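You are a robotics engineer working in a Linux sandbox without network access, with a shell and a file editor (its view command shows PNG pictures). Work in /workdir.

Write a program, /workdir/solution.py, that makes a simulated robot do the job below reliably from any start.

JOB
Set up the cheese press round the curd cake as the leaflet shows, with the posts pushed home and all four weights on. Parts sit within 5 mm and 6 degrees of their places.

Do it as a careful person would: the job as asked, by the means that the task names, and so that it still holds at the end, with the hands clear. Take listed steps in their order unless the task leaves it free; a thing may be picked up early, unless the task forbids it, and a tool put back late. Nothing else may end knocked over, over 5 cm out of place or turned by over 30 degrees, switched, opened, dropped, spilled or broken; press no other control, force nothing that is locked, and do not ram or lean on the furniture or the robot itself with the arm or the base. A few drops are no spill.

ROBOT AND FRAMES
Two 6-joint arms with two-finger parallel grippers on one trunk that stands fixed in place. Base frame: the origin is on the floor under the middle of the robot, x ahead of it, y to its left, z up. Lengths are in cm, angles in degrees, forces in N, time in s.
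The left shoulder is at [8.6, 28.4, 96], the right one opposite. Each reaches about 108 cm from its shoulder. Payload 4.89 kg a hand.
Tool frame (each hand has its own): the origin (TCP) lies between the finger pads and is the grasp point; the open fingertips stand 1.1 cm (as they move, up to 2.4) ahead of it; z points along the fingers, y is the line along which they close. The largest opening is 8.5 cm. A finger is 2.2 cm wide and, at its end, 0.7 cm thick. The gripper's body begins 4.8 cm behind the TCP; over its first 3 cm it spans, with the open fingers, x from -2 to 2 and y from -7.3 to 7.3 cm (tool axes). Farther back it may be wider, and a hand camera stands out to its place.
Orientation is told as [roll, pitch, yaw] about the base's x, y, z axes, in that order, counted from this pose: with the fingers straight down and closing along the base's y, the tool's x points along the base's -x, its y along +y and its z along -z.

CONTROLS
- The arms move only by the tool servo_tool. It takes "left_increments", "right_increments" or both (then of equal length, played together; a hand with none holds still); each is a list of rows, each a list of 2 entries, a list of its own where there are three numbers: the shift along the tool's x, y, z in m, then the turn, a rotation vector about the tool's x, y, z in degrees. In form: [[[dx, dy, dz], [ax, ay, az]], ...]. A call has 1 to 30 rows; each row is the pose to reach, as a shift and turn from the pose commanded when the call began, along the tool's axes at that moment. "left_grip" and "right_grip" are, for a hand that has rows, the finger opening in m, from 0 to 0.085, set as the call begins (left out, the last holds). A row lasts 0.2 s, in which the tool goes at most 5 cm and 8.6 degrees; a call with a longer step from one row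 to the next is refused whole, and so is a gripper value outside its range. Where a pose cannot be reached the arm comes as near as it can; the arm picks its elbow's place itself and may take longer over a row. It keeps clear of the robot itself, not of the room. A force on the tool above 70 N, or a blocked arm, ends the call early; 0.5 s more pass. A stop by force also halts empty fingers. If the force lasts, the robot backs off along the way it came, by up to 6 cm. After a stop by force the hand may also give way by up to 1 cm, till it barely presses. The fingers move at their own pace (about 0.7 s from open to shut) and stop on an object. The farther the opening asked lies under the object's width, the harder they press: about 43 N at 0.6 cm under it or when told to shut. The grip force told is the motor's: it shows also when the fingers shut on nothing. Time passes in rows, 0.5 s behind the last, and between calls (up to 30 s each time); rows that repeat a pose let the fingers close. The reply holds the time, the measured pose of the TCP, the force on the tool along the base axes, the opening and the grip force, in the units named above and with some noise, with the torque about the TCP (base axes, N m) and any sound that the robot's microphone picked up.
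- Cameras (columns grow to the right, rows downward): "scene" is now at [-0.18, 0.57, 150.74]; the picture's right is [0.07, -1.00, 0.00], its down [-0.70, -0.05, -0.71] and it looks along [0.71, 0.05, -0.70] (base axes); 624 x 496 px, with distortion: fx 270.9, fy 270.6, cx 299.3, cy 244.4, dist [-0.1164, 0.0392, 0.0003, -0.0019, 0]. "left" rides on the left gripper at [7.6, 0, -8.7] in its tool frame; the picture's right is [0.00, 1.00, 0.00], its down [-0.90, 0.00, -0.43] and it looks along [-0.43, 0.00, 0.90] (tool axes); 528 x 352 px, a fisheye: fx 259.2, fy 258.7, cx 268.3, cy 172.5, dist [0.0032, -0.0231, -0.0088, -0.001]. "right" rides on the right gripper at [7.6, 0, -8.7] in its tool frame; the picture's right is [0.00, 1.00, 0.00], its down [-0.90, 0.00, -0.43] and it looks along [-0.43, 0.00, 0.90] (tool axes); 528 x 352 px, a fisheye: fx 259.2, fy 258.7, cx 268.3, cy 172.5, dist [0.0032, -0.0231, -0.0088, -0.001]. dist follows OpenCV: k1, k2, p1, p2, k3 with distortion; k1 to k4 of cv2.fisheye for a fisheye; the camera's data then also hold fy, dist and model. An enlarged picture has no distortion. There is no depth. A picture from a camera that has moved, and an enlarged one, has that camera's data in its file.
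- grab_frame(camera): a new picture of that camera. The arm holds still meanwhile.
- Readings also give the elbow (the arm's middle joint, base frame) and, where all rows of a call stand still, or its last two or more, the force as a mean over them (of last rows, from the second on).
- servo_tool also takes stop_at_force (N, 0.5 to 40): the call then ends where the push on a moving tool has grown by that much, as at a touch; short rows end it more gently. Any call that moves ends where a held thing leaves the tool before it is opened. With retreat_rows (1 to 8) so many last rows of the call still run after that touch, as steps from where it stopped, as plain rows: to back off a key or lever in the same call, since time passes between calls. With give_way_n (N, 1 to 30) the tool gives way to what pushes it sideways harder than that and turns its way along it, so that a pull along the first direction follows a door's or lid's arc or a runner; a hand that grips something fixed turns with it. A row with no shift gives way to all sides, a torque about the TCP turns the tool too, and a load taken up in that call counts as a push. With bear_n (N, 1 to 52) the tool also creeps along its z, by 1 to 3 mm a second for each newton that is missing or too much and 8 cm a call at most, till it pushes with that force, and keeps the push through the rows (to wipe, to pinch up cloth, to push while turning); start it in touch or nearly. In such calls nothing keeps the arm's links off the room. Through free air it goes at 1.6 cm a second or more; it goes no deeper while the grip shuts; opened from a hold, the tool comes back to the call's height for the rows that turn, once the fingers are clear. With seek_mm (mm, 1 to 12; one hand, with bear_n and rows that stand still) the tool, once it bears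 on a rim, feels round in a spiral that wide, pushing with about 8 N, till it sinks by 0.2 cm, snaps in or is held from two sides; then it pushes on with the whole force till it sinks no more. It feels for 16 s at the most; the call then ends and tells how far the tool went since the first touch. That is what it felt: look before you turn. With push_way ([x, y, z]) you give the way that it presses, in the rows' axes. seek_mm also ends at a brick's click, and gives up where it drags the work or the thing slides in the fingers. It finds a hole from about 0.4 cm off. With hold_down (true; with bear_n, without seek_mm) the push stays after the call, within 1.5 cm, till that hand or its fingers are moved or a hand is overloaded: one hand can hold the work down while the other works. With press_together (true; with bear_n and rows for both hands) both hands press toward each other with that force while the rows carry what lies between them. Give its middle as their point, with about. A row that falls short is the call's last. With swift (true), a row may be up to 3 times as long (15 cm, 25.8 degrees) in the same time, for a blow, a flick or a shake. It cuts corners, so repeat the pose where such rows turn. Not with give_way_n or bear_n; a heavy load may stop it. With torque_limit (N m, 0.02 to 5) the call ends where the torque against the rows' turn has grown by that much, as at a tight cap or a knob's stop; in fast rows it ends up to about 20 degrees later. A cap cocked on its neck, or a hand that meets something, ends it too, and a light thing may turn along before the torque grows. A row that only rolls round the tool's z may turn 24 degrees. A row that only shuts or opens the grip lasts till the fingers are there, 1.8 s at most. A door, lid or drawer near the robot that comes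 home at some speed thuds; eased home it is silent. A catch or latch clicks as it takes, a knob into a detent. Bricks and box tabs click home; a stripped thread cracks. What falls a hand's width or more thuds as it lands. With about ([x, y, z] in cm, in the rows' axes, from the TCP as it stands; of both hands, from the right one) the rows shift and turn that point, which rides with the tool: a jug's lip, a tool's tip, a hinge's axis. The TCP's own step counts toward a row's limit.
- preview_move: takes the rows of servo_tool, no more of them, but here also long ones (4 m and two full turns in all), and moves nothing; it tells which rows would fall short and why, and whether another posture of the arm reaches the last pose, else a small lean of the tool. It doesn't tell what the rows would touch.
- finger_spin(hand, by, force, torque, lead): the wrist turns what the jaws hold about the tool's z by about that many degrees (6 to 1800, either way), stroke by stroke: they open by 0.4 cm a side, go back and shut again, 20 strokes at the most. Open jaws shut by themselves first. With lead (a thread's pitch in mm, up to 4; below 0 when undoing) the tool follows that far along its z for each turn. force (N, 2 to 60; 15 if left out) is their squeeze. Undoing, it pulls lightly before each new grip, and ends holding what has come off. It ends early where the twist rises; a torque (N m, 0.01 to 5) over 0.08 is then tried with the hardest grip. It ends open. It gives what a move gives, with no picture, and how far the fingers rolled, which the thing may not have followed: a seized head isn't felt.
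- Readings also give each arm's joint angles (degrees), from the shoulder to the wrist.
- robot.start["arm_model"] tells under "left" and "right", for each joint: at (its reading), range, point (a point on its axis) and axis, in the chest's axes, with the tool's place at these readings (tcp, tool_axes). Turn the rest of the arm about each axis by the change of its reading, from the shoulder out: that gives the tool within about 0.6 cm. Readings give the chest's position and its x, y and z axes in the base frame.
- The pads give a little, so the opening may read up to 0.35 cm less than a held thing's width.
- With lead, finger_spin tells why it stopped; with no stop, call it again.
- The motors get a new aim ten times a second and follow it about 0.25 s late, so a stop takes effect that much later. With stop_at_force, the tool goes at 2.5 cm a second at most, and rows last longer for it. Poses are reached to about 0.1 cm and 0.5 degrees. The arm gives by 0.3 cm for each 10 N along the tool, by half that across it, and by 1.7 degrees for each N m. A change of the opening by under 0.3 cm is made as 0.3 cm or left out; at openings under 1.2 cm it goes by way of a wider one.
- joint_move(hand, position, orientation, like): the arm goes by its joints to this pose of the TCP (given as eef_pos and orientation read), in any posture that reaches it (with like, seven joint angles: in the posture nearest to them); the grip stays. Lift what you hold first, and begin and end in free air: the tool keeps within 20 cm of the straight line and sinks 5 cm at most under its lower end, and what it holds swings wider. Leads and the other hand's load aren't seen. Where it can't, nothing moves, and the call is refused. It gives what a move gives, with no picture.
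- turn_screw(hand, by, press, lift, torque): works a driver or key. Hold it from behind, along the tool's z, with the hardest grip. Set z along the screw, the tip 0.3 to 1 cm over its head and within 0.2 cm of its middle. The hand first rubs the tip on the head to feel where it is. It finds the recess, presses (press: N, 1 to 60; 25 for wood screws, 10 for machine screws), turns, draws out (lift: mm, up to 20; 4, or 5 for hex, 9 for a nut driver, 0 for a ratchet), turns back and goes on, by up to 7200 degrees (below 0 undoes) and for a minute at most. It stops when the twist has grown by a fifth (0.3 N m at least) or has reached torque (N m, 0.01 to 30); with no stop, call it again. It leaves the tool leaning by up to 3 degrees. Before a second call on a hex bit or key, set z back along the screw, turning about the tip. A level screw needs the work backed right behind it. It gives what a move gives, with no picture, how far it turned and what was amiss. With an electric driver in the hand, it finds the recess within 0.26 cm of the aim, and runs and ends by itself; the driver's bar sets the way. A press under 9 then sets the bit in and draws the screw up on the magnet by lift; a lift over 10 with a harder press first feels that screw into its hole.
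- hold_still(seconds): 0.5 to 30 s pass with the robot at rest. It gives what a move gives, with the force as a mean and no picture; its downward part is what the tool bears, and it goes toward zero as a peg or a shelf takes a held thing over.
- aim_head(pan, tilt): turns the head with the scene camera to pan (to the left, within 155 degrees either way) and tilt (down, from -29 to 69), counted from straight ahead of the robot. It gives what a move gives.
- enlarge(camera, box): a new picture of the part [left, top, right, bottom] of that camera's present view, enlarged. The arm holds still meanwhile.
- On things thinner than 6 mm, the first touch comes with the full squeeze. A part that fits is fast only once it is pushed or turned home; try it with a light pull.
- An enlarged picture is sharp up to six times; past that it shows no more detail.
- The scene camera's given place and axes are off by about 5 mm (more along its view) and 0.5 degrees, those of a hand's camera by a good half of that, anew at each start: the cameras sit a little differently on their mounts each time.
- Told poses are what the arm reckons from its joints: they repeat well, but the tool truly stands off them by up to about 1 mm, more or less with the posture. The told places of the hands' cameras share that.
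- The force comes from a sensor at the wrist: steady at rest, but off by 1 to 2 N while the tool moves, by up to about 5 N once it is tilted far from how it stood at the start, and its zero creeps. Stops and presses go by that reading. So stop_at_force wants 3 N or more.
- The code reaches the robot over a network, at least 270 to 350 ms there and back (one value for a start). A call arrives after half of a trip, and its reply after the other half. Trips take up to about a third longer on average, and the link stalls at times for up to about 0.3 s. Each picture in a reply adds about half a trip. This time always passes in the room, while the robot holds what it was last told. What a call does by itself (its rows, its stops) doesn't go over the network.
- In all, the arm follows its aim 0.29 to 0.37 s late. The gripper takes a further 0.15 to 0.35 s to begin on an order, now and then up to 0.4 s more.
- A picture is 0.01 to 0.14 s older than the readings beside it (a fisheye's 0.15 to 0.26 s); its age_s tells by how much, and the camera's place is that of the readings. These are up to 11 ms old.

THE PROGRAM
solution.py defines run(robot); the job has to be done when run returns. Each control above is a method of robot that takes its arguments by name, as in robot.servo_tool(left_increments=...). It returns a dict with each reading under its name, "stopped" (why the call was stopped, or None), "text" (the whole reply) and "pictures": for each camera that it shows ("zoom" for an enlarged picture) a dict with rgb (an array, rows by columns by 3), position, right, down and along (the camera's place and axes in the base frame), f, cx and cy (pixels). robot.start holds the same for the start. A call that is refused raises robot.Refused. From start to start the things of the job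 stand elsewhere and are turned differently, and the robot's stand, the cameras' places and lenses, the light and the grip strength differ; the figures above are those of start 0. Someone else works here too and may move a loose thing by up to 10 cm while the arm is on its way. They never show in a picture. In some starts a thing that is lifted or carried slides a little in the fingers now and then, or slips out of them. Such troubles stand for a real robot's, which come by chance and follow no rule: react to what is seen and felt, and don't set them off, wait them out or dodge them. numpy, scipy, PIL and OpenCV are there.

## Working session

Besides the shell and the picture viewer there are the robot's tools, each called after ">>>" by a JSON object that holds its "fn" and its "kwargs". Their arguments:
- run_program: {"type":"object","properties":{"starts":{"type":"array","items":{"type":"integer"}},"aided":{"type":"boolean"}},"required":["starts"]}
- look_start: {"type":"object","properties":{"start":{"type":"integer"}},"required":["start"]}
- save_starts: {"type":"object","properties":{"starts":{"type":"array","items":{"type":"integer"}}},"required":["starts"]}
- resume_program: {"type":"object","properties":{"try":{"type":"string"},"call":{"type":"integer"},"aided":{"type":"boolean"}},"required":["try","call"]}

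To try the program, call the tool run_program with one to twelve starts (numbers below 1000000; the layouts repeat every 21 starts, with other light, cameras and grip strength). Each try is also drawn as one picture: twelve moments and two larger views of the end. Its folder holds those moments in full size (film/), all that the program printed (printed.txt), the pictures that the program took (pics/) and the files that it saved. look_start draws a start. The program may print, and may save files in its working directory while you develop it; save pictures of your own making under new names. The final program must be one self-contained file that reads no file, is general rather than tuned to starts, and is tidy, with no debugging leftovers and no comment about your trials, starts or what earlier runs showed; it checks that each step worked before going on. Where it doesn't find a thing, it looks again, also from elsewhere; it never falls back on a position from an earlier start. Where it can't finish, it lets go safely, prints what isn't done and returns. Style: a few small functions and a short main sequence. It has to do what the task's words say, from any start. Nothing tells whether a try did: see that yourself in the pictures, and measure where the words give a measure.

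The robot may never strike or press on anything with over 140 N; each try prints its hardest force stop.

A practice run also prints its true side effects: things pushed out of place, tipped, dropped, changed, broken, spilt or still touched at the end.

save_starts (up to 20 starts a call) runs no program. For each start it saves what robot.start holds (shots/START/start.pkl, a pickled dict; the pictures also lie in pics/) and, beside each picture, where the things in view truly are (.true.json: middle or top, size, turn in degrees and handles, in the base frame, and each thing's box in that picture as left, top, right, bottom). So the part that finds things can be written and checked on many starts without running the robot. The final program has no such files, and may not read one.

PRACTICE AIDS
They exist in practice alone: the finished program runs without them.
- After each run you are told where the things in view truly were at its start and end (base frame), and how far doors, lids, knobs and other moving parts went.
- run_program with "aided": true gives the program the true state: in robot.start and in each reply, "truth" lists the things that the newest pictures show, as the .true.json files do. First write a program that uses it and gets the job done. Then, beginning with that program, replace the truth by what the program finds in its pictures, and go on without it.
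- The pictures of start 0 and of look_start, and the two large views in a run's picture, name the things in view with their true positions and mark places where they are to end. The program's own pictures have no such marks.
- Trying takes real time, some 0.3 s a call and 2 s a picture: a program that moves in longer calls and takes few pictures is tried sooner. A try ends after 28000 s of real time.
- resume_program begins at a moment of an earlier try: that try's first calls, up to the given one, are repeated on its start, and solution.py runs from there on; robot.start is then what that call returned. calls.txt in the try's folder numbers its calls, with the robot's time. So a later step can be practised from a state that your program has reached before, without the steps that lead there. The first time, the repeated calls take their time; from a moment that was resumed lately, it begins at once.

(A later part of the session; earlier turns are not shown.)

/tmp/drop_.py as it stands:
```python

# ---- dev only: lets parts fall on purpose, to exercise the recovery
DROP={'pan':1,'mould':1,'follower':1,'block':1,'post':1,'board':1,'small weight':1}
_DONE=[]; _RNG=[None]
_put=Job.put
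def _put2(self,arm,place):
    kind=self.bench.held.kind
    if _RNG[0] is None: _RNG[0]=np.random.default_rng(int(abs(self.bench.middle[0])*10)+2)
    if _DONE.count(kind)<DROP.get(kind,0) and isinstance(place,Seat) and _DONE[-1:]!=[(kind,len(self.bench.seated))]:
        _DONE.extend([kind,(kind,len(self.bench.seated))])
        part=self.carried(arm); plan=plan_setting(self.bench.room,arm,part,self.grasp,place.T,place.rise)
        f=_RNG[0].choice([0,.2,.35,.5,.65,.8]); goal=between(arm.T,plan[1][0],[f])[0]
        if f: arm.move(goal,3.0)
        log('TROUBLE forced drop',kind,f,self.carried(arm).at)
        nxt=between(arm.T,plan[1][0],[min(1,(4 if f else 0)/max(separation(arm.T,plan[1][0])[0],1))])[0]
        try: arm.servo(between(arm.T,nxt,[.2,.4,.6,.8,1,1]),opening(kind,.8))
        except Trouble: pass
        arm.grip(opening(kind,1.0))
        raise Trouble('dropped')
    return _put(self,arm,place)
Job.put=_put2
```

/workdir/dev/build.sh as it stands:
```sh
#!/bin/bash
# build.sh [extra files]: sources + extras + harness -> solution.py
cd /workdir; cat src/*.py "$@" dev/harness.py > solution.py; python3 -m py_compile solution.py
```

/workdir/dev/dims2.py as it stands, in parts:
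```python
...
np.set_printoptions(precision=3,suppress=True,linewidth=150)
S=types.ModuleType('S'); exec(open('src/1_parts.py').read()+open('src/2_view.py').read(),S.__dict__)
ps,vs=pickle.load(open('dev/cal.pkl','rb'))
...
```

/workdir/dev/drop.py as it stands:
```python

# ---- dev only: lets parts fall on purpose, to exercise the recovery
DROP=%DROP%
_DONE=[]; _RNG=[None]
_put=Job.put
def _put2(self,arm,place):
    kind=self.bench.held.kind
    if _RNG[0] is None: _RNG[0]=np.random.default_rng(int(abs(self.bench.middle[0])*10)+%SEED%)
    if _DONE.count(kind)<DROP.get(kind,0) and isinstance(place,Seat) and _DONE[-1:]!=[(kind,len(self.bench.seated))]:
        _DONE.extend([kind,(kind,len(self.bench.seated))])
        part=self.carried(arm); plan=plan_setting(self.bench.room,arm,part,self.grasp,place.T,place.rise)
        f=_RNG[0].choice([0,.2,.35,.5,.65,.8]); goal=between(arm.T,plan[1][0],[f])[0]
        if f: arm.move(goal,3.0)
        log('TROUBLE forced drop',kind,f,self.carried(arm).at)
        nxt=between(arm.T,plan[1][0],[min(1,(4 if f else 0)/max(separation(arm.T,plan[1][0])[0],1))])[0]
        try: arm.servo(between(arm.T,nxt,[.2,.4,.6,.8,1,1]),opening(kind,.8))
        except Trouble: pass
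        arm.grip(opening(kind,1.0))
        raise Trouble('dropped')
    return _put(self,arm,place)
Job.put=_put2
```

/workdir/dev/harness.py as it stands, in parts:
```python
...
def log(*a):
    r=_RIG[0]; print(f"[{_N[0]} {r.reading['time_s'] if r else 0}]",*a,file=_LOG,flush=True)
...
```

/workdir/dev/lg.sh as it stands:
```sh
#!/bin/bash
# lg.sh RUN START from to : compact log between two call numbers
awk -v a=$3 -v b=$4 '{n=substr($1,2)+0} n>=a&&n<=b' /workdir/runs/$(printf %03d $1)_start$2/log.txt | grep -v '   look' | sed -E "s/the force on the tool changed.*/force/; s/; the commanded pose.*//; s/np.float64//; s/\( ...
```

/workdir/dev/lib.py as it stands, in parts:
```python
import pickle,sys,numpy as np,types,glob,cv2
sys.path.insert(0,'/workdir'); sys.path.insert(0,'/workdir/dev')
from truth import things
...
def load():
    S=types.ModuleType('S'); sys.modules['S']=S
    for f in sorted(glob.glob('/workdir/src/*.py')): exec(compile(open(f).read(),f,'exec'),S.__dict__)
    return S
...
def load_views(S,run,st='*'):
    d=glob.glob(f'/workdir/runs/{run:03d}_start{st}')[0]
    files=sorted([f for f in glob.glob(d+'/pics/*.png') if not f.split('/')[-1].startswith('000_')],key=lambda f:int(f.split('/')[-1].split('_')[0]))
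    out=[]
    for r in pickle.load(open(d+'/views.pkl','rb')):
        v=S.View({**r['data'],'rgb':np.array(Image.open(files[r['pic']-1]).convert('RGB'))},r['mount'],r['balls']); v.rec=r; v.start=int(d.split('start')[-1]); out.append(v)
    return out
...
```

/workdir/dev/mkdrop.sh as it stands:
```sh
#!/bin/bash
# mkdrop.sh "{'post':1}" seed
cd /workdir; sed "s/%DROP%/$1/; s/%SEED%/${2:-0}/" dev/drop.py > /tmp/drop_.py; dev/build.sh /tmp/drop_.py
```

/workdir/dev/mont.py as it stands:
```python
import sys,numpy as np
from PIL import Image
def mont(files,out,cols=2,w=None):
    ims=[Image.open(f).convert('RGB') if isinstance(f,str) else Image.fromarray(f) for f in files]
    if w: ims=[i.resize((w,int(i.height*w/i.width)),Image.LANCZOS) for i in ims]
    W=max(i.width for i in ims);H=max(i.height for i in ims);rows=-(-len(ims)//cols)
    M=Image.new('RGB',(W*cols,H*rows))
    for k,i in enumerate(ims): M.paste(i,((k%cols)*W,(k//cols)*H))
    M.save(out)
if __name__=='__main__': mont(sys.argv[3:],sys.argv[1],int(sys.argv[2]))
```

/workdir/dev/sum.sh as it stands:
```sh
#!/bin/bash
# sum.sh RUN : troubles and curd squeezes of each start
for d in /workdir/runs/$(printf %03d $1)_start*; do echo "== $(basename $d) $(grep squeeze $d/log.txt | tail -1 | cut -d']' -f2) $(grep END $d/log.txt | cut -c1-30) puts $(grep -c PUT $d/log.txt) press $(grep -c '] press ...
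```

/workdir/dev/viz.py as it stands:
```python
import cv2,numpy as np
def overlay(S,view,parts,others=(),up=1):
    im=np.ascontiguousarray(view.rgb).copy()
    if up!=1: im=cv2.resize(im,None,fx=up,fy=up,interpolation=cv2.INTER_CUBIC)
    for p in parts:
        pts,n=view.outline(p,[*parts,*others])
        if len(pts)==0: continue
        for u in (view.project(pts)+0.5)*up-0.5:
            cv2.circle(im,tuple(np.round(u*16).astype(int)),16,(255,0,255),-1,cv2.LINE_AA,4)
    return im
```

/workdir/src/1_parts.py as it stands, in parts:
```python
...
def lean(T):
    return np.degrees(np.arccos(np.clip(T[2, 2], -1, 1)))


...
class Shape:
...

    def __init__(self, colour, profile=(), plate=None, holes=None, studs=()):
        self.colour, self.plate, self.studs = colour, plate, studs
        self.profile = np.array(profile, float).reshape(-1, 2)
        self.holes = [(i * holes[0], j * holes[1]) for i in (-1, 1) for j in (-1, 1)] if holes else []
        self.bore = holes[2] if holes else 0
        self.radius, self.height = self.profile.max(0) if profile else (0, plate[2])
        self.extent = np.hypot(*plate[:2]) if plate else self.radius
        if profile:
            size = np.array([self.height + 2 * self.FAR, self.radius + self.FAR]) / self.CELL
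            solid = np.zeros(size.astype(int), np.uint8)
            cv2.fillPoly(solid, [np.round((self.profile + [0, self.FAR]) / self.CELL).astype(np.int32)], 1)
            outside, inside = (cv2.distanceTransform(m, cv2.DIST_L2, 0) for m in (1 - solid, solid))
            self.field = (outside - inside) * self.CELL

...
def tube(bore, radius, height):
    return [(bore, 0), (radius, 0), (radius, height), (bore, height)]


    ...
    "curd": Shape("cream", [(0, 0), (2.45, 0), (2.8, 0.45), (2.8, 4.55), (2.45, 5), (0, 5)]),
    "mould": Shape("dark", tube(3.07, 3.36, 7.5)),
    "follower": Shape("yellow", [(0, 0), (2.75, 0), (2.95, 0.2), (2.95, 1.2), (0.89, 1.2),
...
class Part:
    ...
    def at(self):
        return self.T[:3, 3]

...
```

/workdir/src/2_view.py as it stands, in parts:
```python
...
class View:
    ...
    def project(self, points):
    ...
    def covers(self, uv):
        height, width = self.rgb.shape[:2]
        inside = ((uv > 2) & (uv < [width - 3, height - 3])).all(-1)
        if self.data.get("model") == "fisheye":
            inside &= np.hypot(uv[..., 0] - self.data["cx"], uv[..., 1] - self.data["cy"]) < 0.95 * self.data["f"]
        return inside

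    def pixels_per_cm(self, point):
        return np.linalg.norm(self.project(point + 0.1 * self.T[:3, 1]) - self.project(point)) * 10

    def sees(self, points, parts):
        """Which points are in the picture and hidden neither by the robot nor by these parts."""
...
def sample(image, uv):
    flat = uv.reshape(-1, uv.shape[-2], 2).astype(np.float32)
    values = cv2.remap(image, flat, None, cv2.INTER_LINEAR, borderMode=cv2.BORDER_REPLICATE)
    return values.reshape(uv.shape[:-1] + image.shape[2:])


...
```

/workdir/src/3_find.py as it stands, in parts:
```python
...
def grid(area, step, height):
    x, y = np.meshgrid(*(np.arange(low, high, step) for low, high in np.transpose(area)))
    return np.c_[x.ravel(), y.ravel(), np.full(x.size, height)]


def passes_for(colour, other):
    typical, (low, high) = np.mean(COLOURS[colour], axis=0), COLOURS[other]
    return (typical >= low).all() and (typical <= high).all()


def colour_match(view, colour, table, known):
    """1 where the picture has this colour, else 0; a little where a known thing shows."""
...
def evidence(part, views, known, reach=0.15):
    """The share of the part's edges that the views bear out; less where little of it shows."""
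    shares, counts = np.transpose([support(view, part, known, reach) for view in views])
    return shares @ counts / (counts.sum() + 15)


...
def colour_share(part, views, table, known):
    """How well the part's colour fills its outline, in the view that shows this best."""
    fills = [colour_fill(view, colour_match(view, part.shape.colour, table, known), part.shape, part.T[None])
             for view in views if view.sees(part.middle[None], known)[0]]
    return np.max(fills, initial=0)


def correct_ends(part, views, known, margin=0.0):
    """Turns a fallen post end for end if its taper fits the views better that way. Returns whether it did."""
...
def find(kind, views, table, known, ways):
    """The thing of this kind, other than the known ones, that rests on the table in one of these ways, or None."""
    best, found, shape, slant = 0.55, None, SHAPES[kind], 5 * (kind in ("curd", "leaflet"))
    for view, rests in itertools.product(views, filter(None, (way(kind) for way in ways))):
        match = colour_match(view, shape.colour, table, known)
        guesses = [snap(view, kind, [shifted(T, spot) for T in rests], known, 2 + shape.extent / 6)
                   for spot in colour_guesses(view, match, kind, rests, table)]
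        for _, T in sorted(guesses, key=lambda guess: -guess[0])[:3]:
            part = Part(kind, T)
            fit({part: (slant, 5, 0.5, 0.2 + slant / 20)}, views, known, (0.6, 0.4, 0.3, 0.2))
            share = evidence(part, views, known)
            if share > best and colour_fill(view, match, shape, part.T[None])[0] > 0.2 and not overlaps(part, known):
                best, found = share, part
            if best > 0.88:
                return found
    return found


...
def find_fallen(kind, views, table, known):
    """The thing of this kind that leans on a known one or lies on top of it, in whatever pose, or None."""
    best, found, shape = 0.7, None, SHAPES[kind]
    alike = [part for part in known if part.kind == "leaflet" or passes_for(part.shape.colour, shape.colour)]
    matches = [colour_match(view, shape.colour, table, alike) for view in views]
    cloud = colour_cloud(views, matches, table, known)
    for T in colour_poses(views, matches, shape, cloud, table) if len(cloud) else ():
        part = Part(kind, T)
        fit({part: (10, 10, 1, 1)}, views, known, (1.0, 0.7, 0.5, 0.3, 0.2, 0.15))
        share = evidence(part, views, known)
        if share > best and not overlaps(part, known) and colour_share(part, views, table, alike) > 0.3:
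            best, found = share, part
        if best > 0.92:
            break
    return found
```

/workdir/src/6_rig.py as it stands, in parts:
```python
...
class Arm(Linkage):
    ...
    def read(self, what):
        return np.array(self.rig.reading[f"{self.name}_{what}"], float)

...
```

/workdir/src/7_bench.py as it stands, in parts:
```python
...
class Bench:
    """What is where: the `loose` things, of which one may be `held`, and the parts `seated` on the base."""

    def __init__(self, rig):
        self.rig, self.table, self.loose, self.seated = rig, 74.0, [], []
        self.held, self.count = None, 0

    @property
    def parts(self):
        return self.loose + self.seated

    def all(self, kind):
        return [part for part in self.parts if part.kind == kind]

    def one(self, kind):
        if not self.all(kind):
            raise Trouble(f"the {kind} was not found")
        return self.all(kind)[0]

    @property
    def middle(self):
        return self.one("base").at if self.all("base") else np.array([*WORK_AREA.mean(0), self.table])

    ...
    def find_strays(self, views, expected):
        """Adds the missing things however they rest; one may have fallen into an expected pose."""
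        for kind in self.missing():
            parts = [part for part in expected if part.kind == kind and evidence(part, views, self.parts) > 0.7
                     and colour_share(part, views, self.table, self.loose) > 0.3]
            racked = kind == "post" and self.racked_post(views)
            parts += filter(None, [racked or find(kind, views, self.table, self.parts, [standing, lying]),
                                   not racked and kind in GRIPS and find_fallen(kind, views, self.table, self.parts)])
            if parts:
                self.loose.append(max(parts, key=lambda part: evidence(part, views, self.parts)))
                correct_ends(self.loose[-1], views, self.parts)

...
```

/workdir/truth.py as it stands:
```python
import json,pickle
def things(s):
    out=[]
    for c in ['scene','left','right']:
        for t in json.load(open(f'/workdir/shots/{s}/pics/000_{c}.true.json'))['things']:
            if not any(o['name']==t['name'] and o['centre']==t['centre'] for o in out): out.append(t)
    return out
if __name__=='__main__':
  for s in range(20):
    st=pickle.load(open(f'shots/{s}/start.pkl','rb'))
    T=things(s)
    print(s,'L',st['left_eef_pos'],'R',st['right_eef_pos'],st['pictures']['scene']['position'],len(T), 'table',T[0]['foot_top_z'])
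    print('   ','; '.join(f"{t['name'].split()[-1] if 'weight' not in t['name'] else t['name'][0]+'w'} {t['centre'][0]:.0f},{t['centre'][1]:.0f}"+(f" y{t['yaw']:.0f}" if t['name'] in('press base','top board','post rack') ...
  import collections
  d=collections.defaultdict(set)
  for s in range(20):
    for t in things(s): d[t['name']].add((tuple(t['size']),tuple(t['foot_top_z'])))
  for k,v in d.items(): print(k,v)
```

```bash
cd /workdir; dev/sum.sh 39 200 | head -80
```

```text
== 039_start11  squeeze 5.04 2.25 [500 1440.7] END cpu 172.96131 puts 6 press 9
[37 108.1] sought {'least': 0.7} [('leaflet', [113.5, -3.9, 87.4], 58, 0.86), ('post', [82.4, 38.4, 84.3], 0, 0.94), ('post', [88.1, 40.4, 84.3], 0, 0.94), ('post', [84.4, 32.8, 84.3], 0, 0.93), ('pos
[56 169.8] TROUBLE forced drop pan 0.65 [75.76 -2.25 83.06]
[58 173.6] TROUBLE dropped
[97 290.2] sought heights [('pan', [76.0, -2.2, 78.7], 7, 0.95)] MISSING [] 8
[203 500.3] TROUBLE forced drop mould 0.5 [74.82 11.97 83.05]
[205 504.1] TROUBLE dropped
[245 628.4] sought heights [('mould', [62.9, -0.5, 77.6], 0, 0.92)] MISSING [] 6
[300 759.2] TROUBLE forced drop follower 0.5 [88.74 -7.28 85.42]
[302 763.5] TROUBLE dropped
[342 888.0] sought heights [] MISSING ['follower'] 19
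[342 888.0] TROUBLE the follower was not found
[377 1009.3] sought heights [] MISSING ['follower'] 20
[377 1009.3] TROUBLE the follower was not found
[412 1130.9] sought heights [('follower', [54.5, 70.4, 75.7], 0, 0.56)] MISSING [] 21
[418 1169.4] TROUBLE the follower is not where it was seen
[458 1293.8] sought heights [] MISSING ['follower'] 20
[458 1293.8] TROUBLE the follower was not found
[493 1415.6] sought heights [] MISSING ['follower'] 22
[493 1415.6] TROUBLE the follower was not found
[493 1415.6] TROUBLE the follower could not be put in its place
== 039_start14  squeeze 4.97 2.62 [435 1345.2] END cpu 323.15933 puts 4 press 6
[37 110.2] sought {'least': 0.7} [('leaflet', [115.5, -9.7, 86.8], 59, 0.83), ('post', [84.2, 26.1, 84.3], 0, 0.96), ('post', [90.2, 26.1, 84.3], 0, 0.95), ('post', [84.2, 32.1, 84.3], 0, 0.94), ('pos
[56 172.6] TROUBLE forced drop pan 0.35 [78.61 12.16 81.95]
[58 177.0] TROUBLE dropped
[97 293.6] sought heights [('pan', [77.3, 12.0, 75.3], 6, 0.9)] MISSING [] 15
[133 373.1] STEP curd [88.6  11.49 74.36] right 39 LYING 10
[198 510.6] TROUBLE forced drop mould 0.8 [98.46  8.   88.6 ]
[200 515.0] TROUBLE dropped
[240 639.2] sought heights [('mould', [52.5, -50.8, 77.1], 90, 0.57)] MISSING [] 46
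[240 639.2] STEP mould [ 52.41 -54.54  77.09] right 53 LYING 90
[245 681.8] TROUBLE the mould is not where it was seen
[285 801.1] sought heights [('mould', [100.4, -72.8, 77.2], 90, 0.55)] MISSING [] 50
[285 801.1] STEP mould [102.7  -69.81  77.24] right 39 LYING 90
[289 840.7] TROUBLE the mould is not where it was seen
[328 955.5] sought heights [('mould', [52.5, -58.3, 77.2], 90, 0.59)] MISSING [] 56
[328 955.5] STEP mould [ 52.57 -62.05  77.24] right 39 LYING 90
[333 997.7] TROUBLE the mould is not where it was seen
[373 1117.2] sought heights [('mould', [53.0, -56.9, 77.1], 90, 0.57)] MISSING [] 55
[373 1117.2] STEP mould [ 51.7  -60.4   77.12] right 39 LYING 90
[378 1160.2] TROUBLE the mould is not where it was seen
[418 1280.6] sought heights [('mould', [52.5, -50.8, 77.1], 90, 0.56)] MISSING [] 46
[418 1280.6] STEP mould [ 52.4  -54.51  77.09] right 53 LYING 90
[423 1323.2] TROUBLE the mould is not where it was seen
[424 1327.7] TROUBLE the mould could not be put in its place
== 039_start16  squeeze 4.95 1.95 [282 799.7] END cpu 220.990941 puts 4 press 6
[37 109.1] sought {'least': 0.7} [('leaflet', [116.9, -7.3, 87.2], 59, 0.85), ('post', [94.4, 29.6, 84.3], 0, 0.95), ('post', [101.6, 34.0, 84.3], 0, 0.93), ('post', [95.8, 35.4, 84.3], 0, 0.92), ('po
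[57 173.9] TROUBLE forced drop pan 0.8 [83.42 -0.07 83.5 ]
[59 177.7] TROUBLE dropped
[99 303.1] sought heights [('pan', [83.6, -0.5, 78.9], 11, 0.96)] MISSING [] 6
[99 303.1] STEP pan [83.79 -0.64 77.97] left 39 LYING 11
[205 516.3] TROUBLE forced drop mould 0.8 [84.19  3.86 84.14]
[207 520.6] TROUBLE dropped
[247 645.5] sought heights [('mould', [113.1, -73.5, 77.0], 90, 0.6)] MISSING [] 49
[247 645.5] TROUBLE no way was found to bring the mould
[254 678.6] TROUBLE no way was found to bring the mould
[261 708.9] TROUBLE no way was found to bring the mould
[268 737.6] TROUBLE no way was found to bring the mould
[275 767.0] TROUBLE no way was found to bring the mould
[275 767.0] TROUBLE the mould could not be put in its place
== 039_start5  squeeze 4.97 2.6 [438 1345.3] END cpu 304.73631 puts 4 press 6
[37 108.7] sought {'least': 0.7} [('leaflet', [120.5, -7.3, 87.2], 58, 0.86), ('post', [90.1, 39.6, 84.2], 0, 0.94), ('post', [84.6, 41.9, 84.2], 0, 0.92), ('post', [82.2, 36.4, 84.2], 0, 0.92), ('pos
[58 177.6] TROUBLE forced drop pan 0.5 [80.56  3.27 82.46]
[60 181.3] TROUBLE dropped
[100 305.5] sought heights [('pan', [81.2, 4.3, 77.0], 27, 0.93)] MISSING [] 10
[100 305.5] STEP pan [81.22  3.87 76.08] right 39 LYING 27
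[201 510.4] TROUBLE forced drop mould 0.2 [74.41 20.22 81.84]
[203 514.1] TROUBLE dropped
[243 638.1] sought heights [('mould', [56.6, -50.5, 77.0], 90, 0.59)] MISSING [] 43
[243 638.1] STEP mould [ 56.58 -54.3   77.03] right 53 LYING 90
[248 680.5] TROUBLE the mould is not where it was seen
[288 799.8] sought heights [('mould', [56.7, -50.5, 77.0], 90, 0.58)] MISSING [] 47
[288 799.8] STEP mould [ 56.66 -54.28  77.02] right 53 LYING 90
[293 842.3] TROUBLE the mould is not where it was seen
[333 961.6] sought heights [('mould', [56.6, -50.5, 77.1], 90, 0.57)] MISSING [] 51
[333 961.6] STEP mould [ 56.71 -54.22  77.13] right 39 LYING 90
[338 1004.2] TROUBLE the mould is not where it was seen
[378 1124.5] sought heights [('mould', [53.2, 51.1, 76.9], 90, 0.58)] MISSING [] 51
[378 1124.5] STEP mould [52.69 47.4  76.87] left 53 LYING 90
[382 1163.0] TROUBLE the mould is not where it was seen
```

```bash
cd /workdir; cat > dev/mtest3.py <<'E'
from lib import *
import time
S=load()
def case(run,st,n0):
    vs=load_views(S,run,st)
    i=[k for k,v in enumerate(vs) if v.rec['n']>=n0 and v.rec['tag'].startswith('overview')][0]
    views=vs[i:i+5]+[v for v in vs[i+5:i+11] if v.rec['tag'].startswith('tour')]
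    ps=[S.Part(k,T) for k,T in vs[i].rec['parts']]; table=[p for p in ps if p.kind=='base'][0].at[2]
    T=[t for v in views for t in (v.rec['truth'] or []) if 'mould' in t['name']]
    return views,ps,table,T
if __name__=='__main__':
  ims=[]
  for run,st,n0 in ((39,5,203),(39,14,200)):
    views,ps,table,T=case(run,st,n0); t=T[0]; print(t, [p.kind for p in ps])
    c=np.array(t['centre'])
    for v in views:
        uv=v.project(c)
        if v.covers(uv) and v.sees(c[None],[])[0]:
            s=int(v.pixels_per_cm(c)*8); x,y=uv.astype(int)
            im=v.rgb[max(y-s,0):y+s,max(x-s,0):x+s]; ims.append(cv2.resize(im,(240,240)))
            image = np.log(cv2.GaussianBlur(v.rgb, (0, 0), 0.8) + 8.0) @ [[1, 0, 1 / 3], [-1, 1, 1 / 3], [0, -1, 1 / 3]]
            spots = S.grid(S.WORK_AREA + [[8, 14], [-10, -14]], 2.0, table)
            image -= np.median(S.sample(image, v.project(spots[v.sees(spots, ())])), axis=0)
            r=int(v.pixels_per_cm(c)*2.8); p=image[max(y-r,0):y+r,max(x-r,0):x+r].reshape(-1,3)
            print(v.rec['camera'],np.percentile(p,[10,50,90],axis=0).T.round(2).tolist())
  mont(ims,'pics/m.png',6,240)
E
python3 dev/mtest3.py
```

```text
{'name': 'cheese mould', 'centre': [69.5, 27.2, 77.4], 'size': [6.7, 6.7, 7.5], 'yaw': -147.0, 'tilt': 90, 'foot_top_z': [72.6, 82.1]} ['base', 'rack', 'board', 'block', 'small weight', 'small weight', 'large weight', 'large weight', 'follower', 'leaflet', 'post', 'post', 'post', 'post', 'saucer', 'pan', 'curd']
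scene [[-0.1, -0.08, 0.03], [-0.17, -0.14, 0.05], [-0.48, 0.24, 0.39]]
scene [[-0.1, -0.08, 0.04], [-0.17, -0.14, 0.06], [-0.54, 0.21, 0.37]]
left [[-0.11, -0.1, -0.06], [-0.16, -0.15, -0.08], [-0.06, 0.22, 0.34]]
right [[-0.09, -0.02, 0.05], [-0.14, -0.04, 0.08], [-0.63, -0.26, 0.31]]
left [[-0.11, -0.08, 0.02], [-0.17, -0.13, 0.07], [-0.5, 0.21, 0.45]]
left [[-0.09, -0.07, 0.02], [-0.14, -0.11, 0.08], [-0.34, 0.16, 0.32]]
right [[-0.1, -0.08, -0.02], [-0.14, -0.11, -0.01], [-0.16, 0.18, 0.34]]
{'name': 'cheese mould', 'centre': [75.3, -8.4, 77.4], 'size': [6.7, 6.7, 7.5], 'yaw': 100.0, 'tilt': 90, 'foot_top_z': [73.6, 81.1]} ['base', 'rack', 'board', 'block', 'small weight', 'small weight', 'large weight', 'large weight', 'follower', 'leaflet', 'post', 'post', 'post', 'post', 'saucer', 'pan', 'curd']
scene [[-0.26, -0.11, -0.05], [-0.16, -0.11, 0.04], [-0.33, 0.28, 0.47]]
left [[-0.07, -0.06, 0.02], [-0.13, -0.1, 0.01], [-0.62, 0.14, 0.27]]
right [[-0.26, -0.1, 0.03], [-0.14, -0.1, 0.05], [-0.65, 0.16, 0.45]]
left [[-0.11, -0.11, -0.09], [-0.13, -0.13, -0.1], [0.19, 0.37, 0.39]]
left [[-0.07, -0.07, -0.06], [-0.12, -0.12, -0.05], [0.08, 0.33, 0.33]]
right [[-0.11, -0.11, -0.08], [-0.14, -0.13, -0.09], [0.15, 0.34, 0.4]]
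right [[-0.11, -0.1, -0.07], [-0.14, -0.13, -0.1], [0.2, 0.36, 0.45]]
right [[-0.11, -0.1, -0.06], [-0.13, -0.13, -0.06], [0.16, 0.4, 0.41]]
```

View /workdir/pics/m.png

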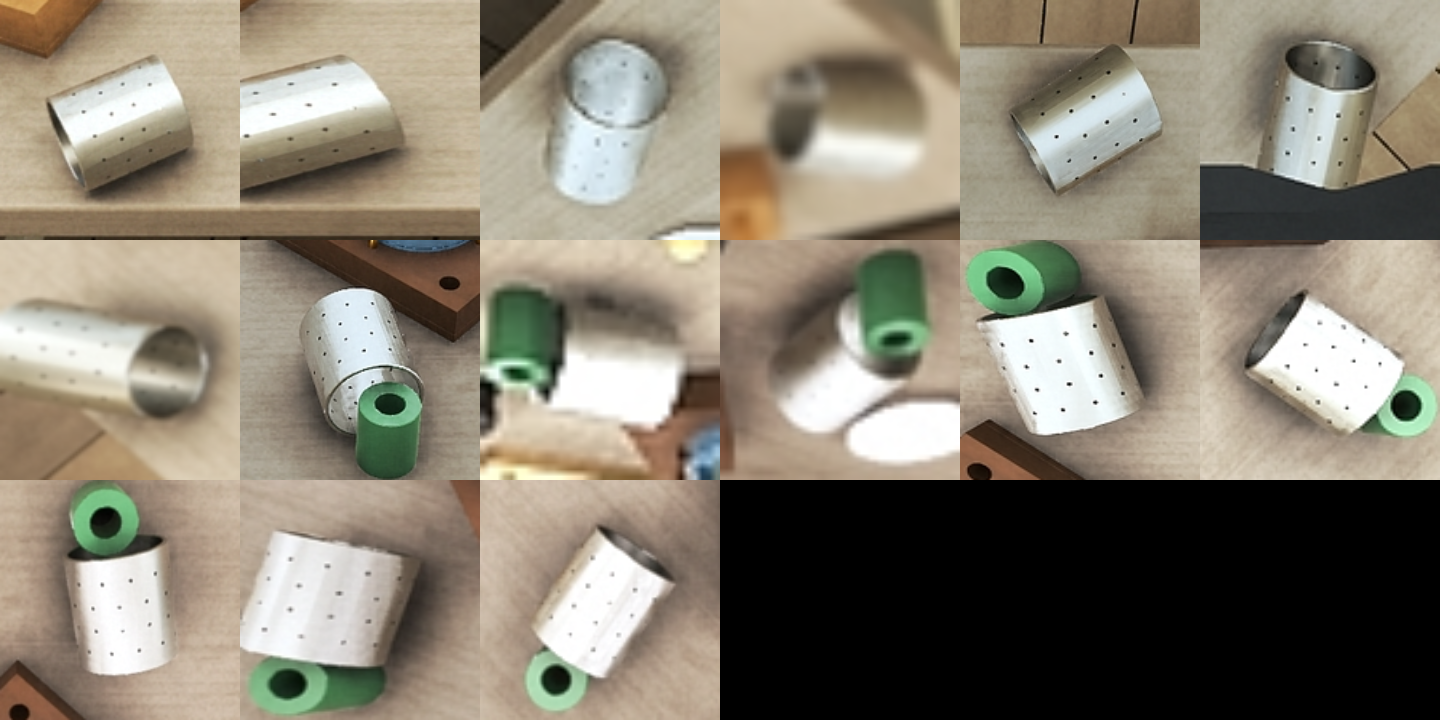

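```bash
cd /workdir; python3 - <<'E'
import re
def sub(f,a,b):
    s=open(f).read(); assert s.count(a)==1,(f,a,s.count(a)); open(f,'w').write(s.replace(a,b))
sub('src/1_parts.py','''    def __init__(self, colour, profile=(), plate=None, holes=None, studs=()):
        self.colour, self.plate, self.studs = colour, plate, studs
''','''    def __init__(self, colour, profile=(), plate=None, holes=None, studs=(), fallen_colour=None):
        self.colour, self.fallen_colour, self.plate, self.studs = colour, fallen_colour or colour, plate, studs
''')
sub('src/1_parts.py','tube(3.07, 3.36, 7.5)),','tube(3.07, 3.36, 7.5), fallen_colour="white"),')
sub('src/1_parts.py','''    @property
    def end_for_end(self):''','''    @property
    def colour(self):
        return self.shape.colour if self.stands else self.shape.fallen_colour

    @property
    def end_for_end(self):''')
sub('src/3_find.py','colour_match(view, part.shape.colour, table, known), part.shape','colour_match(view, part.colour, table, known), part.shape')
sub('src/3_find.py','match = colour_match(view, shape.colour, table, known)\n        guesses','match = colour_match(view, Part(kind, rests[0]).colour, table, known)\n        guesses')
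sub('src/3_find.py','passes_for(part.shape.colour, shape.colour)]','passes_for(part.colour, shape.fallen_colour)]')
sub('src/3_find.py','colour_match(view, shape.colour, table, alike)','colour_match(view, shape.fallen_colour, table, alike)')
sub('src/7_bench.py','''            if parts:
                self.loose.append(max(parts, key=lambda part: evidence(part, views, self.parts)))
                correct_ends(self.loose[-1], views, self.parts)''','''            part = max(parts, key=lambda part: evidence(part, views, self.parts), default=None)
            if part and evidence(part, views, self.parts) > 0.66:
                self.loose.append(part)
                correct_ends(part, views, self.parts)''')
E
cat > /tmp/a.py <<'E'
import sys; sys.path.insert(0,'/workdir/dev')
from mtest3 import *
for run,st,n0 in ((39,5,203),(39,14,200),(39,16,205)):
    views,ps,table,T=case(run,st,n0)
    for f in (lambda:S.find('mould',views,table,ps,[S.standing,S.lying]),lambda:S.find_fallen('mould',views,table,ps)):
        t=time.time(); p=f(); print(st,p and (p.middle.round(1),round(S.lean(p.T)),round(S.evidence(p,views,ps),2)),T[:1] and T[0]['centre'],round(time.time()-t))
E
python3 /tmp/a.py
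```

```text
5 (array([69.6, 27.3, 77.2]), 90, np.float64(0.87)) [69.5, 27.2, 77.4] 26
5 None [69.5, 27.2, 77.4] 10
14 (array([75.4, -8.3, 77.2]), 90, np.float64(0.89)) [75.3, -8.4, 77.4] 5
14 (array([75.4, -8.3, 77.2]), 90, np.float64(0.89)) [75.3, -8.4, 77.4] 6
16 (array([51.6, 66.3, 76.9]), 90, np.float64(0.57)) [22.4, 17.9, 3.3] 21
16 None [22.4, 17.9, 3.3] 12
```

```bash
cd /workdir; dev/mkdrop.sh "{'mould':1}" 0
```

```text
(no output)
```

>>> {"fn": "run_program", "kwargs": {"starts": [5,14,3], "aided": true}}

```text
start 5: the program ran to its end; ended at 1555 s after 697 calls; force stops 0; side effects: none; picture: runs/040_start5/film.png
truly, at the start (base frame, cm): press base middle [86.1, -6.7, 76.0], turned -88.0 degrees; whey pan middle [75.0, 13.1, 75.0], turned -85.0 degrees; curd cake middle [103.5, 11.6, 76.5], turned 19.0 degrees; cheese mould middle [71.3, 26.9, 77.7], turned -95.0 degrees; follower middle [71.1, -5.8, 75.8], turned -127.0 degrees; pusher block middle [100.0, -12.8, 76.5], turned -139.0 degrees; top board middle [93.8, -26.0, 80.1], turned 177.0 degrees; large weight middle [77.3, -29.8, 75.4], turned -24.0 degrees; large weight middle [91.3, -47.8, 75.4], turned -3.0 degrees; small weight middle [73.2, -15.2, 75.0], turned 139.0 degrees; small weight middle [82.6, -40.4, 75.0], turned 111.0 degrees; press post middle [84.4, 41.8, 84.4], turned -113.0 degrees; press post middle [90.0, 39.5, 84.4], turned -113.0 degrees; press post middle [82.1, 36.3, 84.4], turned -113.0 degrees; press post middle [87.6, 33.9, 84.4], turned -113.0 degrees
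truly, at the end (base frame, cm): press base middle [86.1, -6.7, 76.0], turned -88.0 degrees; whey pan middle [86.0, -6.8, 78.2], turned -102.0 degrees; curd cake middle [86.2, -6.7, 80.4], turned 10.0 degrees; cheese mould middle [86.1, -6.8, 81.3], turned -161.0 degrees; follower middle [86.0, -6.8, 84.7], turned -125.0 degrees; pusher block middle [86.0, -6.8, 86.6], turned -137.0 degrees; top board middle [86.1, -6.8, 95.2], turned -88.0 degrees; large weight middle [86.1, -6.7, 92.0], turned -9.0 degrees; large weight middle [86.1, -6.8, 94.8], turned 23.0 degrees; small weight middle [86.0, -6.8, 97.2], turned 141.0 degrees; small weight middle [86.0, -6.8, 99.3], turned 137.0 degrees; press post middle [90.9, 0.1, 84.6], turned -141.0 degrees; press post middle [80.7, -0.4, 84.6], turned -142.0 degrees; press post middle [91.5, -13.1, 84.6], turned -147.0 degrees; press post middle [81.3, -13.6, 84.6], turned -141.0 degrees
Trouble with the mould: dropped.
The cheese press is set up.

start 14: the program ran to its end; ended at 1499 s after 657 calls; force stops 0; side effects: none; picture: runs/040_start14/film.png
truly, at the start (base frame, cm): press base middle [91.6, -14.0, 76.0], turned -133.0 degrees; whey pan middle [71.3, 26.0, 75.0], turned -69.0 degrees; curd cake middle [88.8, 11.7, 76.9], turned -41.0 degrees; cheese mould middle [101.9, 22.0, 77.7], turned 105.0 degrees; follower middle [71.0, 6.6, 75.8], turned -12.0 degrees; pusher block middle [72.8, -8.8, 76.5], turned 34.0 degrees; top board middle [89.5, -38.0, 80.1], turned 12.0 degrees; large weight middle [72.6, -24.3, 75.4], turned -61.0 degrees; large weight middle [68.7, -37.3, 75.4], turned -145.0 degrees; small weight middle [90.9, -58.3, 75.0], turned -8.0 degrees; small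 weight middle [70.5, -52.7, 75.0], turned -48.0 degrees; press post middle [84.0, 32.0, 84.4], turned -90.0 degrees; press post middle [90.0, 32.0, 84.4], turned -90.0 degrees; press post middle [84.0, 26.0, 84.4], turned -90.0 degrees; press post middle [90.0, 26.0, 84.4], turned -90.0 degrees; curd saucer middle [82.8, 7.9, 74.3], turned -86.0 degrees
truly, at the end (base frame, cm): press base middle [91.6, -14.0, 76.0], turned -133.0 degrees; whey pan middle [91.6, -13.9, 78.2], turned -104.0 degrees; curd cake middle [91.6, -13.9, 80.4], turned -48.0 degrees; cheese mould middle [91.6, -14.0, 81.3], turned -160.0 degrees; follower middle [91.6, -14.0, 84.7], turned -32.0 degrees; pusher block middle [91.6, -14.0, 86.6], turned 27.0 degrees; top board middle [91.5, -13.9, 95.2], turned 46.0 degrees; large weight middle [91.5, -13.9, 94.8], turned -50.0 degrees; large weight middle [91.5, -13.8, 92.0], turned -128.0 degrees; small weight middle [91.5, -13.8, 99.3], turned 21.0 degrees; small weight middle [91.5, -13.9, 97.2], turned -11.0 degrees; press post middle [92.4, -5.7, 84.6], turned -107.0 degrees; press post middle [83.3, -15.2, 84.6], turned -119.0 degrees; press post middle [99.8, -12.7, 84.6], turned -110.0 degrees; press post middle [90.7, -22.3, 84.6], turned -104.0 degrees
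Trouble with the mould: dropped.
The cheese press is set up.

start 3: the program ran to its end; ended at 701 s after 299 calls; force stops 0; side effects: none; picture: runs/040_start3/film.png
truly, at the start (base frame, cm): press base middle [86.7, 8.6, 76.0], turned -156.0 degrees; whey pan middle [65.8, 27.8, 75.0], turned 161.0 degrees; curd cake middle [78.3, 32.1, 76.5], turned 176.0 degrees; cheese mould middle [103.9, 54.3, 77.7], turned -108.0 degrees; follower middle [67.5, 2.8, 75.8], turned 83.0 degrees; pusher block middle [75.4, -8.8, 76.5], turned -142.0 degrees; top board middle [91.8, -17.7, 80.1], turned -108.0 degrees; large weight middle [75.7, -30.4, 75.4], turned -15.0 degrees; large weight middle [84.3, -33.9, 75.4], turned 75.0 degrees; small weight middle [77.2, -16.1, 75.0], turned 5.0 degrees; small weight middle [69.5, -42.1, 75.0], turned 145.0 degrees; press post middle [75.2, 49.3, 84.4], turned -102.0 degrees; press post middle [81.1, 48.1, 84.4], turned -102.0 degrees; press post middle [74.0, 43.4, 84.4], turned -102.0 degrees; press post middle [79.9, 42.2, 84.4], turned -102.0 degrees; post rack middle [77.5, 45.8, 76.2], turned -102.0 degrees
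truly, at the end (base frame, cm): press base middle [86.7, 8.6, 76.0], turned -156.0 degrees; whey pan middle [86.7, 8.6, 78.2], turned 140.0 degrees; curd cake middle [86.7, 8.6, 80.4], turned 157.0 degrees; cheese mould middle [107.2, 62.9, 77.3], turned -27.0 degrees; follower middle [67.5, 2.8, 75.8], turned 83.0 degrees; pusher block middle [75.4, -8.8, 76.5], turned -142.0 degrees; top board middle [91.8, -17.7, 80.1], turned -108.0 degrees; large weight middle [75.7, -30.4, 75.4], turned -15.0 degrees; large weight middle [84.3, -33.9, 75.4], turned 75.0 degrees; small weight middle [77.2, -16.1, 75.0], turned 5.0 degrees; small weight middle [69.5, -42.1, 75.0], turned 145.0 degrees; press post middle [75.2, 49.3, 84.4], turned -102.0 degrees; press post middle [81.1, 48.1, 84.4], turned -102.0 degrees; press post middle [74.0, 43.4, 84.4], turned -102.0 degrees; press post middle [79.9, 42.2, 84.4], turned -102.0 degrees; whey can middle [120.0, 58.0, 87.7], turned -90.0 degrees
Trouble with the curd: the curd has left the hand.
Trouble with the mould: dropped.
Trouble with the mould: the mould cannot be set down as it is held.
Trouble with the mould: no place was found for the mould.
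Trouble with the mould: no place was found for the mould.
Trouble with the mould: no place was found for the mould.
Trouble with the mould: no place was found for the mould.
Stopped: the left arm finds no free way.
Not done: mould, follower, block, post, post, post, post, board, large weight, large weight, small weight, small weight.
```

```bash
cd /workdir; dev/sum.sh 40 200 | tail -22; n=$(grep -n "cannot be set down" runs/040_start3/log.txt | head -1 | cut -d'[' -f2 | cut -d' ' -f1); dev/lg.sh 40 3 $((n-22)) $((n+6)) 150
```

```text
[190 479.6] STEP mould [97.16  6.62 77.37] right 53 LYING 91
== 040_start3  squeeze 4.84 3.75 [299 698.5] END cpu 116.826506 puts 6 press 9
[37 111.8] sought {'least': 0.7} [('leaflet', [111.5, -1.4, 86.9], 57, 0.72), ('post', [73.9, 43.4, 84.2], 0, 0.91), ('post', [81.0, 48.1, 84.2], 0, 0.91), ('post', [75.1, 49.3, 84.2], 0, 0.89), ('pos
[111 268.4] TROUBLE the curd has left the hand
[206 457.0] TROUBLE forced drop mould 0.0 [103.91  54.28  81.16]
[208 461.3] TROUBLE dropped
[248 585.2] sought heights [('mould', [108.2, 63.2, 77.1], 90, 0.87)] MISSING [] 40
[248 585.2] STEP mould [109.92  66.58  77.06] left 60 LYING 90
[259 643.6] TROUBLE the mould cannot be set down as it is held
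[265 646.8] TROUBLE no place was found for the mould
[271 652.8] TROUBLE no place was found for the mould
[277 658.5] TROUBLE no place was found for the mould
[283 664.2] TROUBLE no place was found for the mould
[284 669.6] TROUBLE the mould could not be put in its place
[289 669.6] TROUBLE no place was found for the mould
[294 698.5] TROUBLE the left arm finds no free way
== 040_start5  squeeze 4.97 2.6 [697 1552.3] END cpu 98.658836 puts 16 press 44
[37 110.0] sought {'least': 0.7} [('leaflet', [120.6, -7.3, 87.1], 58, 0.86), ('post', [90.1, 39.6, 84.2], 0, 0.94), ('post', [84.5, 41.9, 84.2], 0, 0.93), ('post', [82.2, 36.4, 84.2], 0, 0.93), ('pos
[147 341.5] TROUBLE forced drop mould 0.8 [83.12  0.08 83.97]
[149 345.2] TROUBLE dropped
[188 461.0] sought heights [('mould', [83.9, 8.0, 77.1], 90, 0.89)] MISSING [] 12
[188 461.0] STEP mould [84.02  4.23 77.14] left 53 LYING 90
[237 549.4] . r 14 [70.0, -14.01, 115.88] [0.0, -0.2, -0.2] F [-0.1, -0.2, 0.6] gap 8.53 0.2 
[239 553.7] . r 14 [44.11, -48.1, 111.95] [-0.2, 0.3, -41.8] F [0.4, 0.0, 0.4] gap 8.53 0.1 
[240 558.9] . r 21 [44.02, -47.95, 111.98] [0.0, 0.2, -174.2] F [-0.2, -0.1, 0.3] gap 8.53 0.1 
[241 562.7] . r 14 [84.0, -40.04, 115.83] [-0.2, 28.1, -155.2] F [0.9, 0.2, -0.2] gap 8.53 0.1 
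[243 566.5] . r 12 [83.92, -8.05, 115.82] [-0.1, 28.0, -135.0] F [1.0, 0.2, -0.7] gap 8.53 0.1 
[245 571.6] . r 18 [43.98, -48.05, 111.99] [0.0, 0.0, -177.7] F [0.4, 0.3, 0.4] gap 8.53 0.1 
[246 576.9] . r 21 [44.04, -47.98, 112.09] [0.1, -0.2, -43.6] F [0.1, -0.1, 0.9] gap 8.53 0.0 
[247 582.0] . r 21 [44.05, -47.98, 111.98] [0.1, 0.0, 89.7] F [0.4, -0.2, 0.3] gap 8.53 0.1 
[248 585.2] . r 11 [43.97, -48.06, 112.03] [0.1, -44.9, 53.3] F [1.0, 0.8, -1.3] gap 8.53 0.0 
[248 585.2] sought heights [('mould', [108.2, 63.2, 77.1], 90, 0.87)] MISSING [] 40
[248 585.2] STEP mould [109.92 66.58 77.06] left 60 LYING 90
[249 618.5] . l 12 [44.01, 48.04, 112.03] [-0.2, 0.1, -0.1] F [0.6, 0.3, -0.4] gap 8.53 0.0 
[250 622.4] . l 14 [44.01, 48.0, 111.98] [0.0, 0.1, 78.2] F [0.8, 0.5, -0.5] gap 8.53 0.0 
[251 623.9] . l 3 [44.01, 47.99, 111.98] [0.0, 0.1, 78.2] F [0.66, 0.53, -0.59] gap 8.53 0.0 {g: 0.0842} 
[252 629.2] . l 21 [107.19, 61.65, 85.05] [-20.9, -28.3, 73.5] F [-0.2, -0.6, -1.1] gap 8.53 0.2 
[253 629.2] close_look mould [0.18 0.26 0.02] mould ev86 err[ 0.13 0.28 -0.32]
[254 631.0] . l 2 [107.37, 61.65, 84.85] [-20.9, -28.3, 73.5] F [-0.6, 0.1, -1.1] gap 8.53 0.1 
[255 635.9] . l 19 [107.34, 61.71, 77.5] [-20.9, -28.3, 73.5] F [-0.4, -0.5, -0.3] gap 8.53 0.0 {'saf': 6} 
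[256 635.9] close_look mould [0.06 0.01 0.06] mould ev79 err[ 0.2 0.29 -0.26]
[257 637.7] . l 2 [107.44, 61.69, 77.53] [-20.9, -28.3, 73.5] F [-0.3, 0.0, -0.6] gap 8.53 0.1 
[258 640.5] . l 3 [107.45, 61.69, 77.54] [-20.9, -28.3, 73.6] F [-0.4, -0.1, -0.44] gap 6.64 40.1 {g: 0.0602} 
[259 643.6] . l 10 [107.46, 61.65, 84.94] [-20.9, -28.3, 73.5] F [0.0, 0.2, -2.7] gap 6.64 39.8 
[259 643.6] PUT Seat [86.63 8.61 77.39]
[259 643.6] TROUBLE the mould cannot be set down as it is held
[260 646.8] . l 15 [107.29, 61.58, 89.57] [-21.1, -28.4, 73.6] F [0.2, 0.1, -2.3] gap 6.64 39.2 {'saf': 15} ['left hand out of reach, approached as fa
[265 646.8] TROUBLE no place was found for the mould
```

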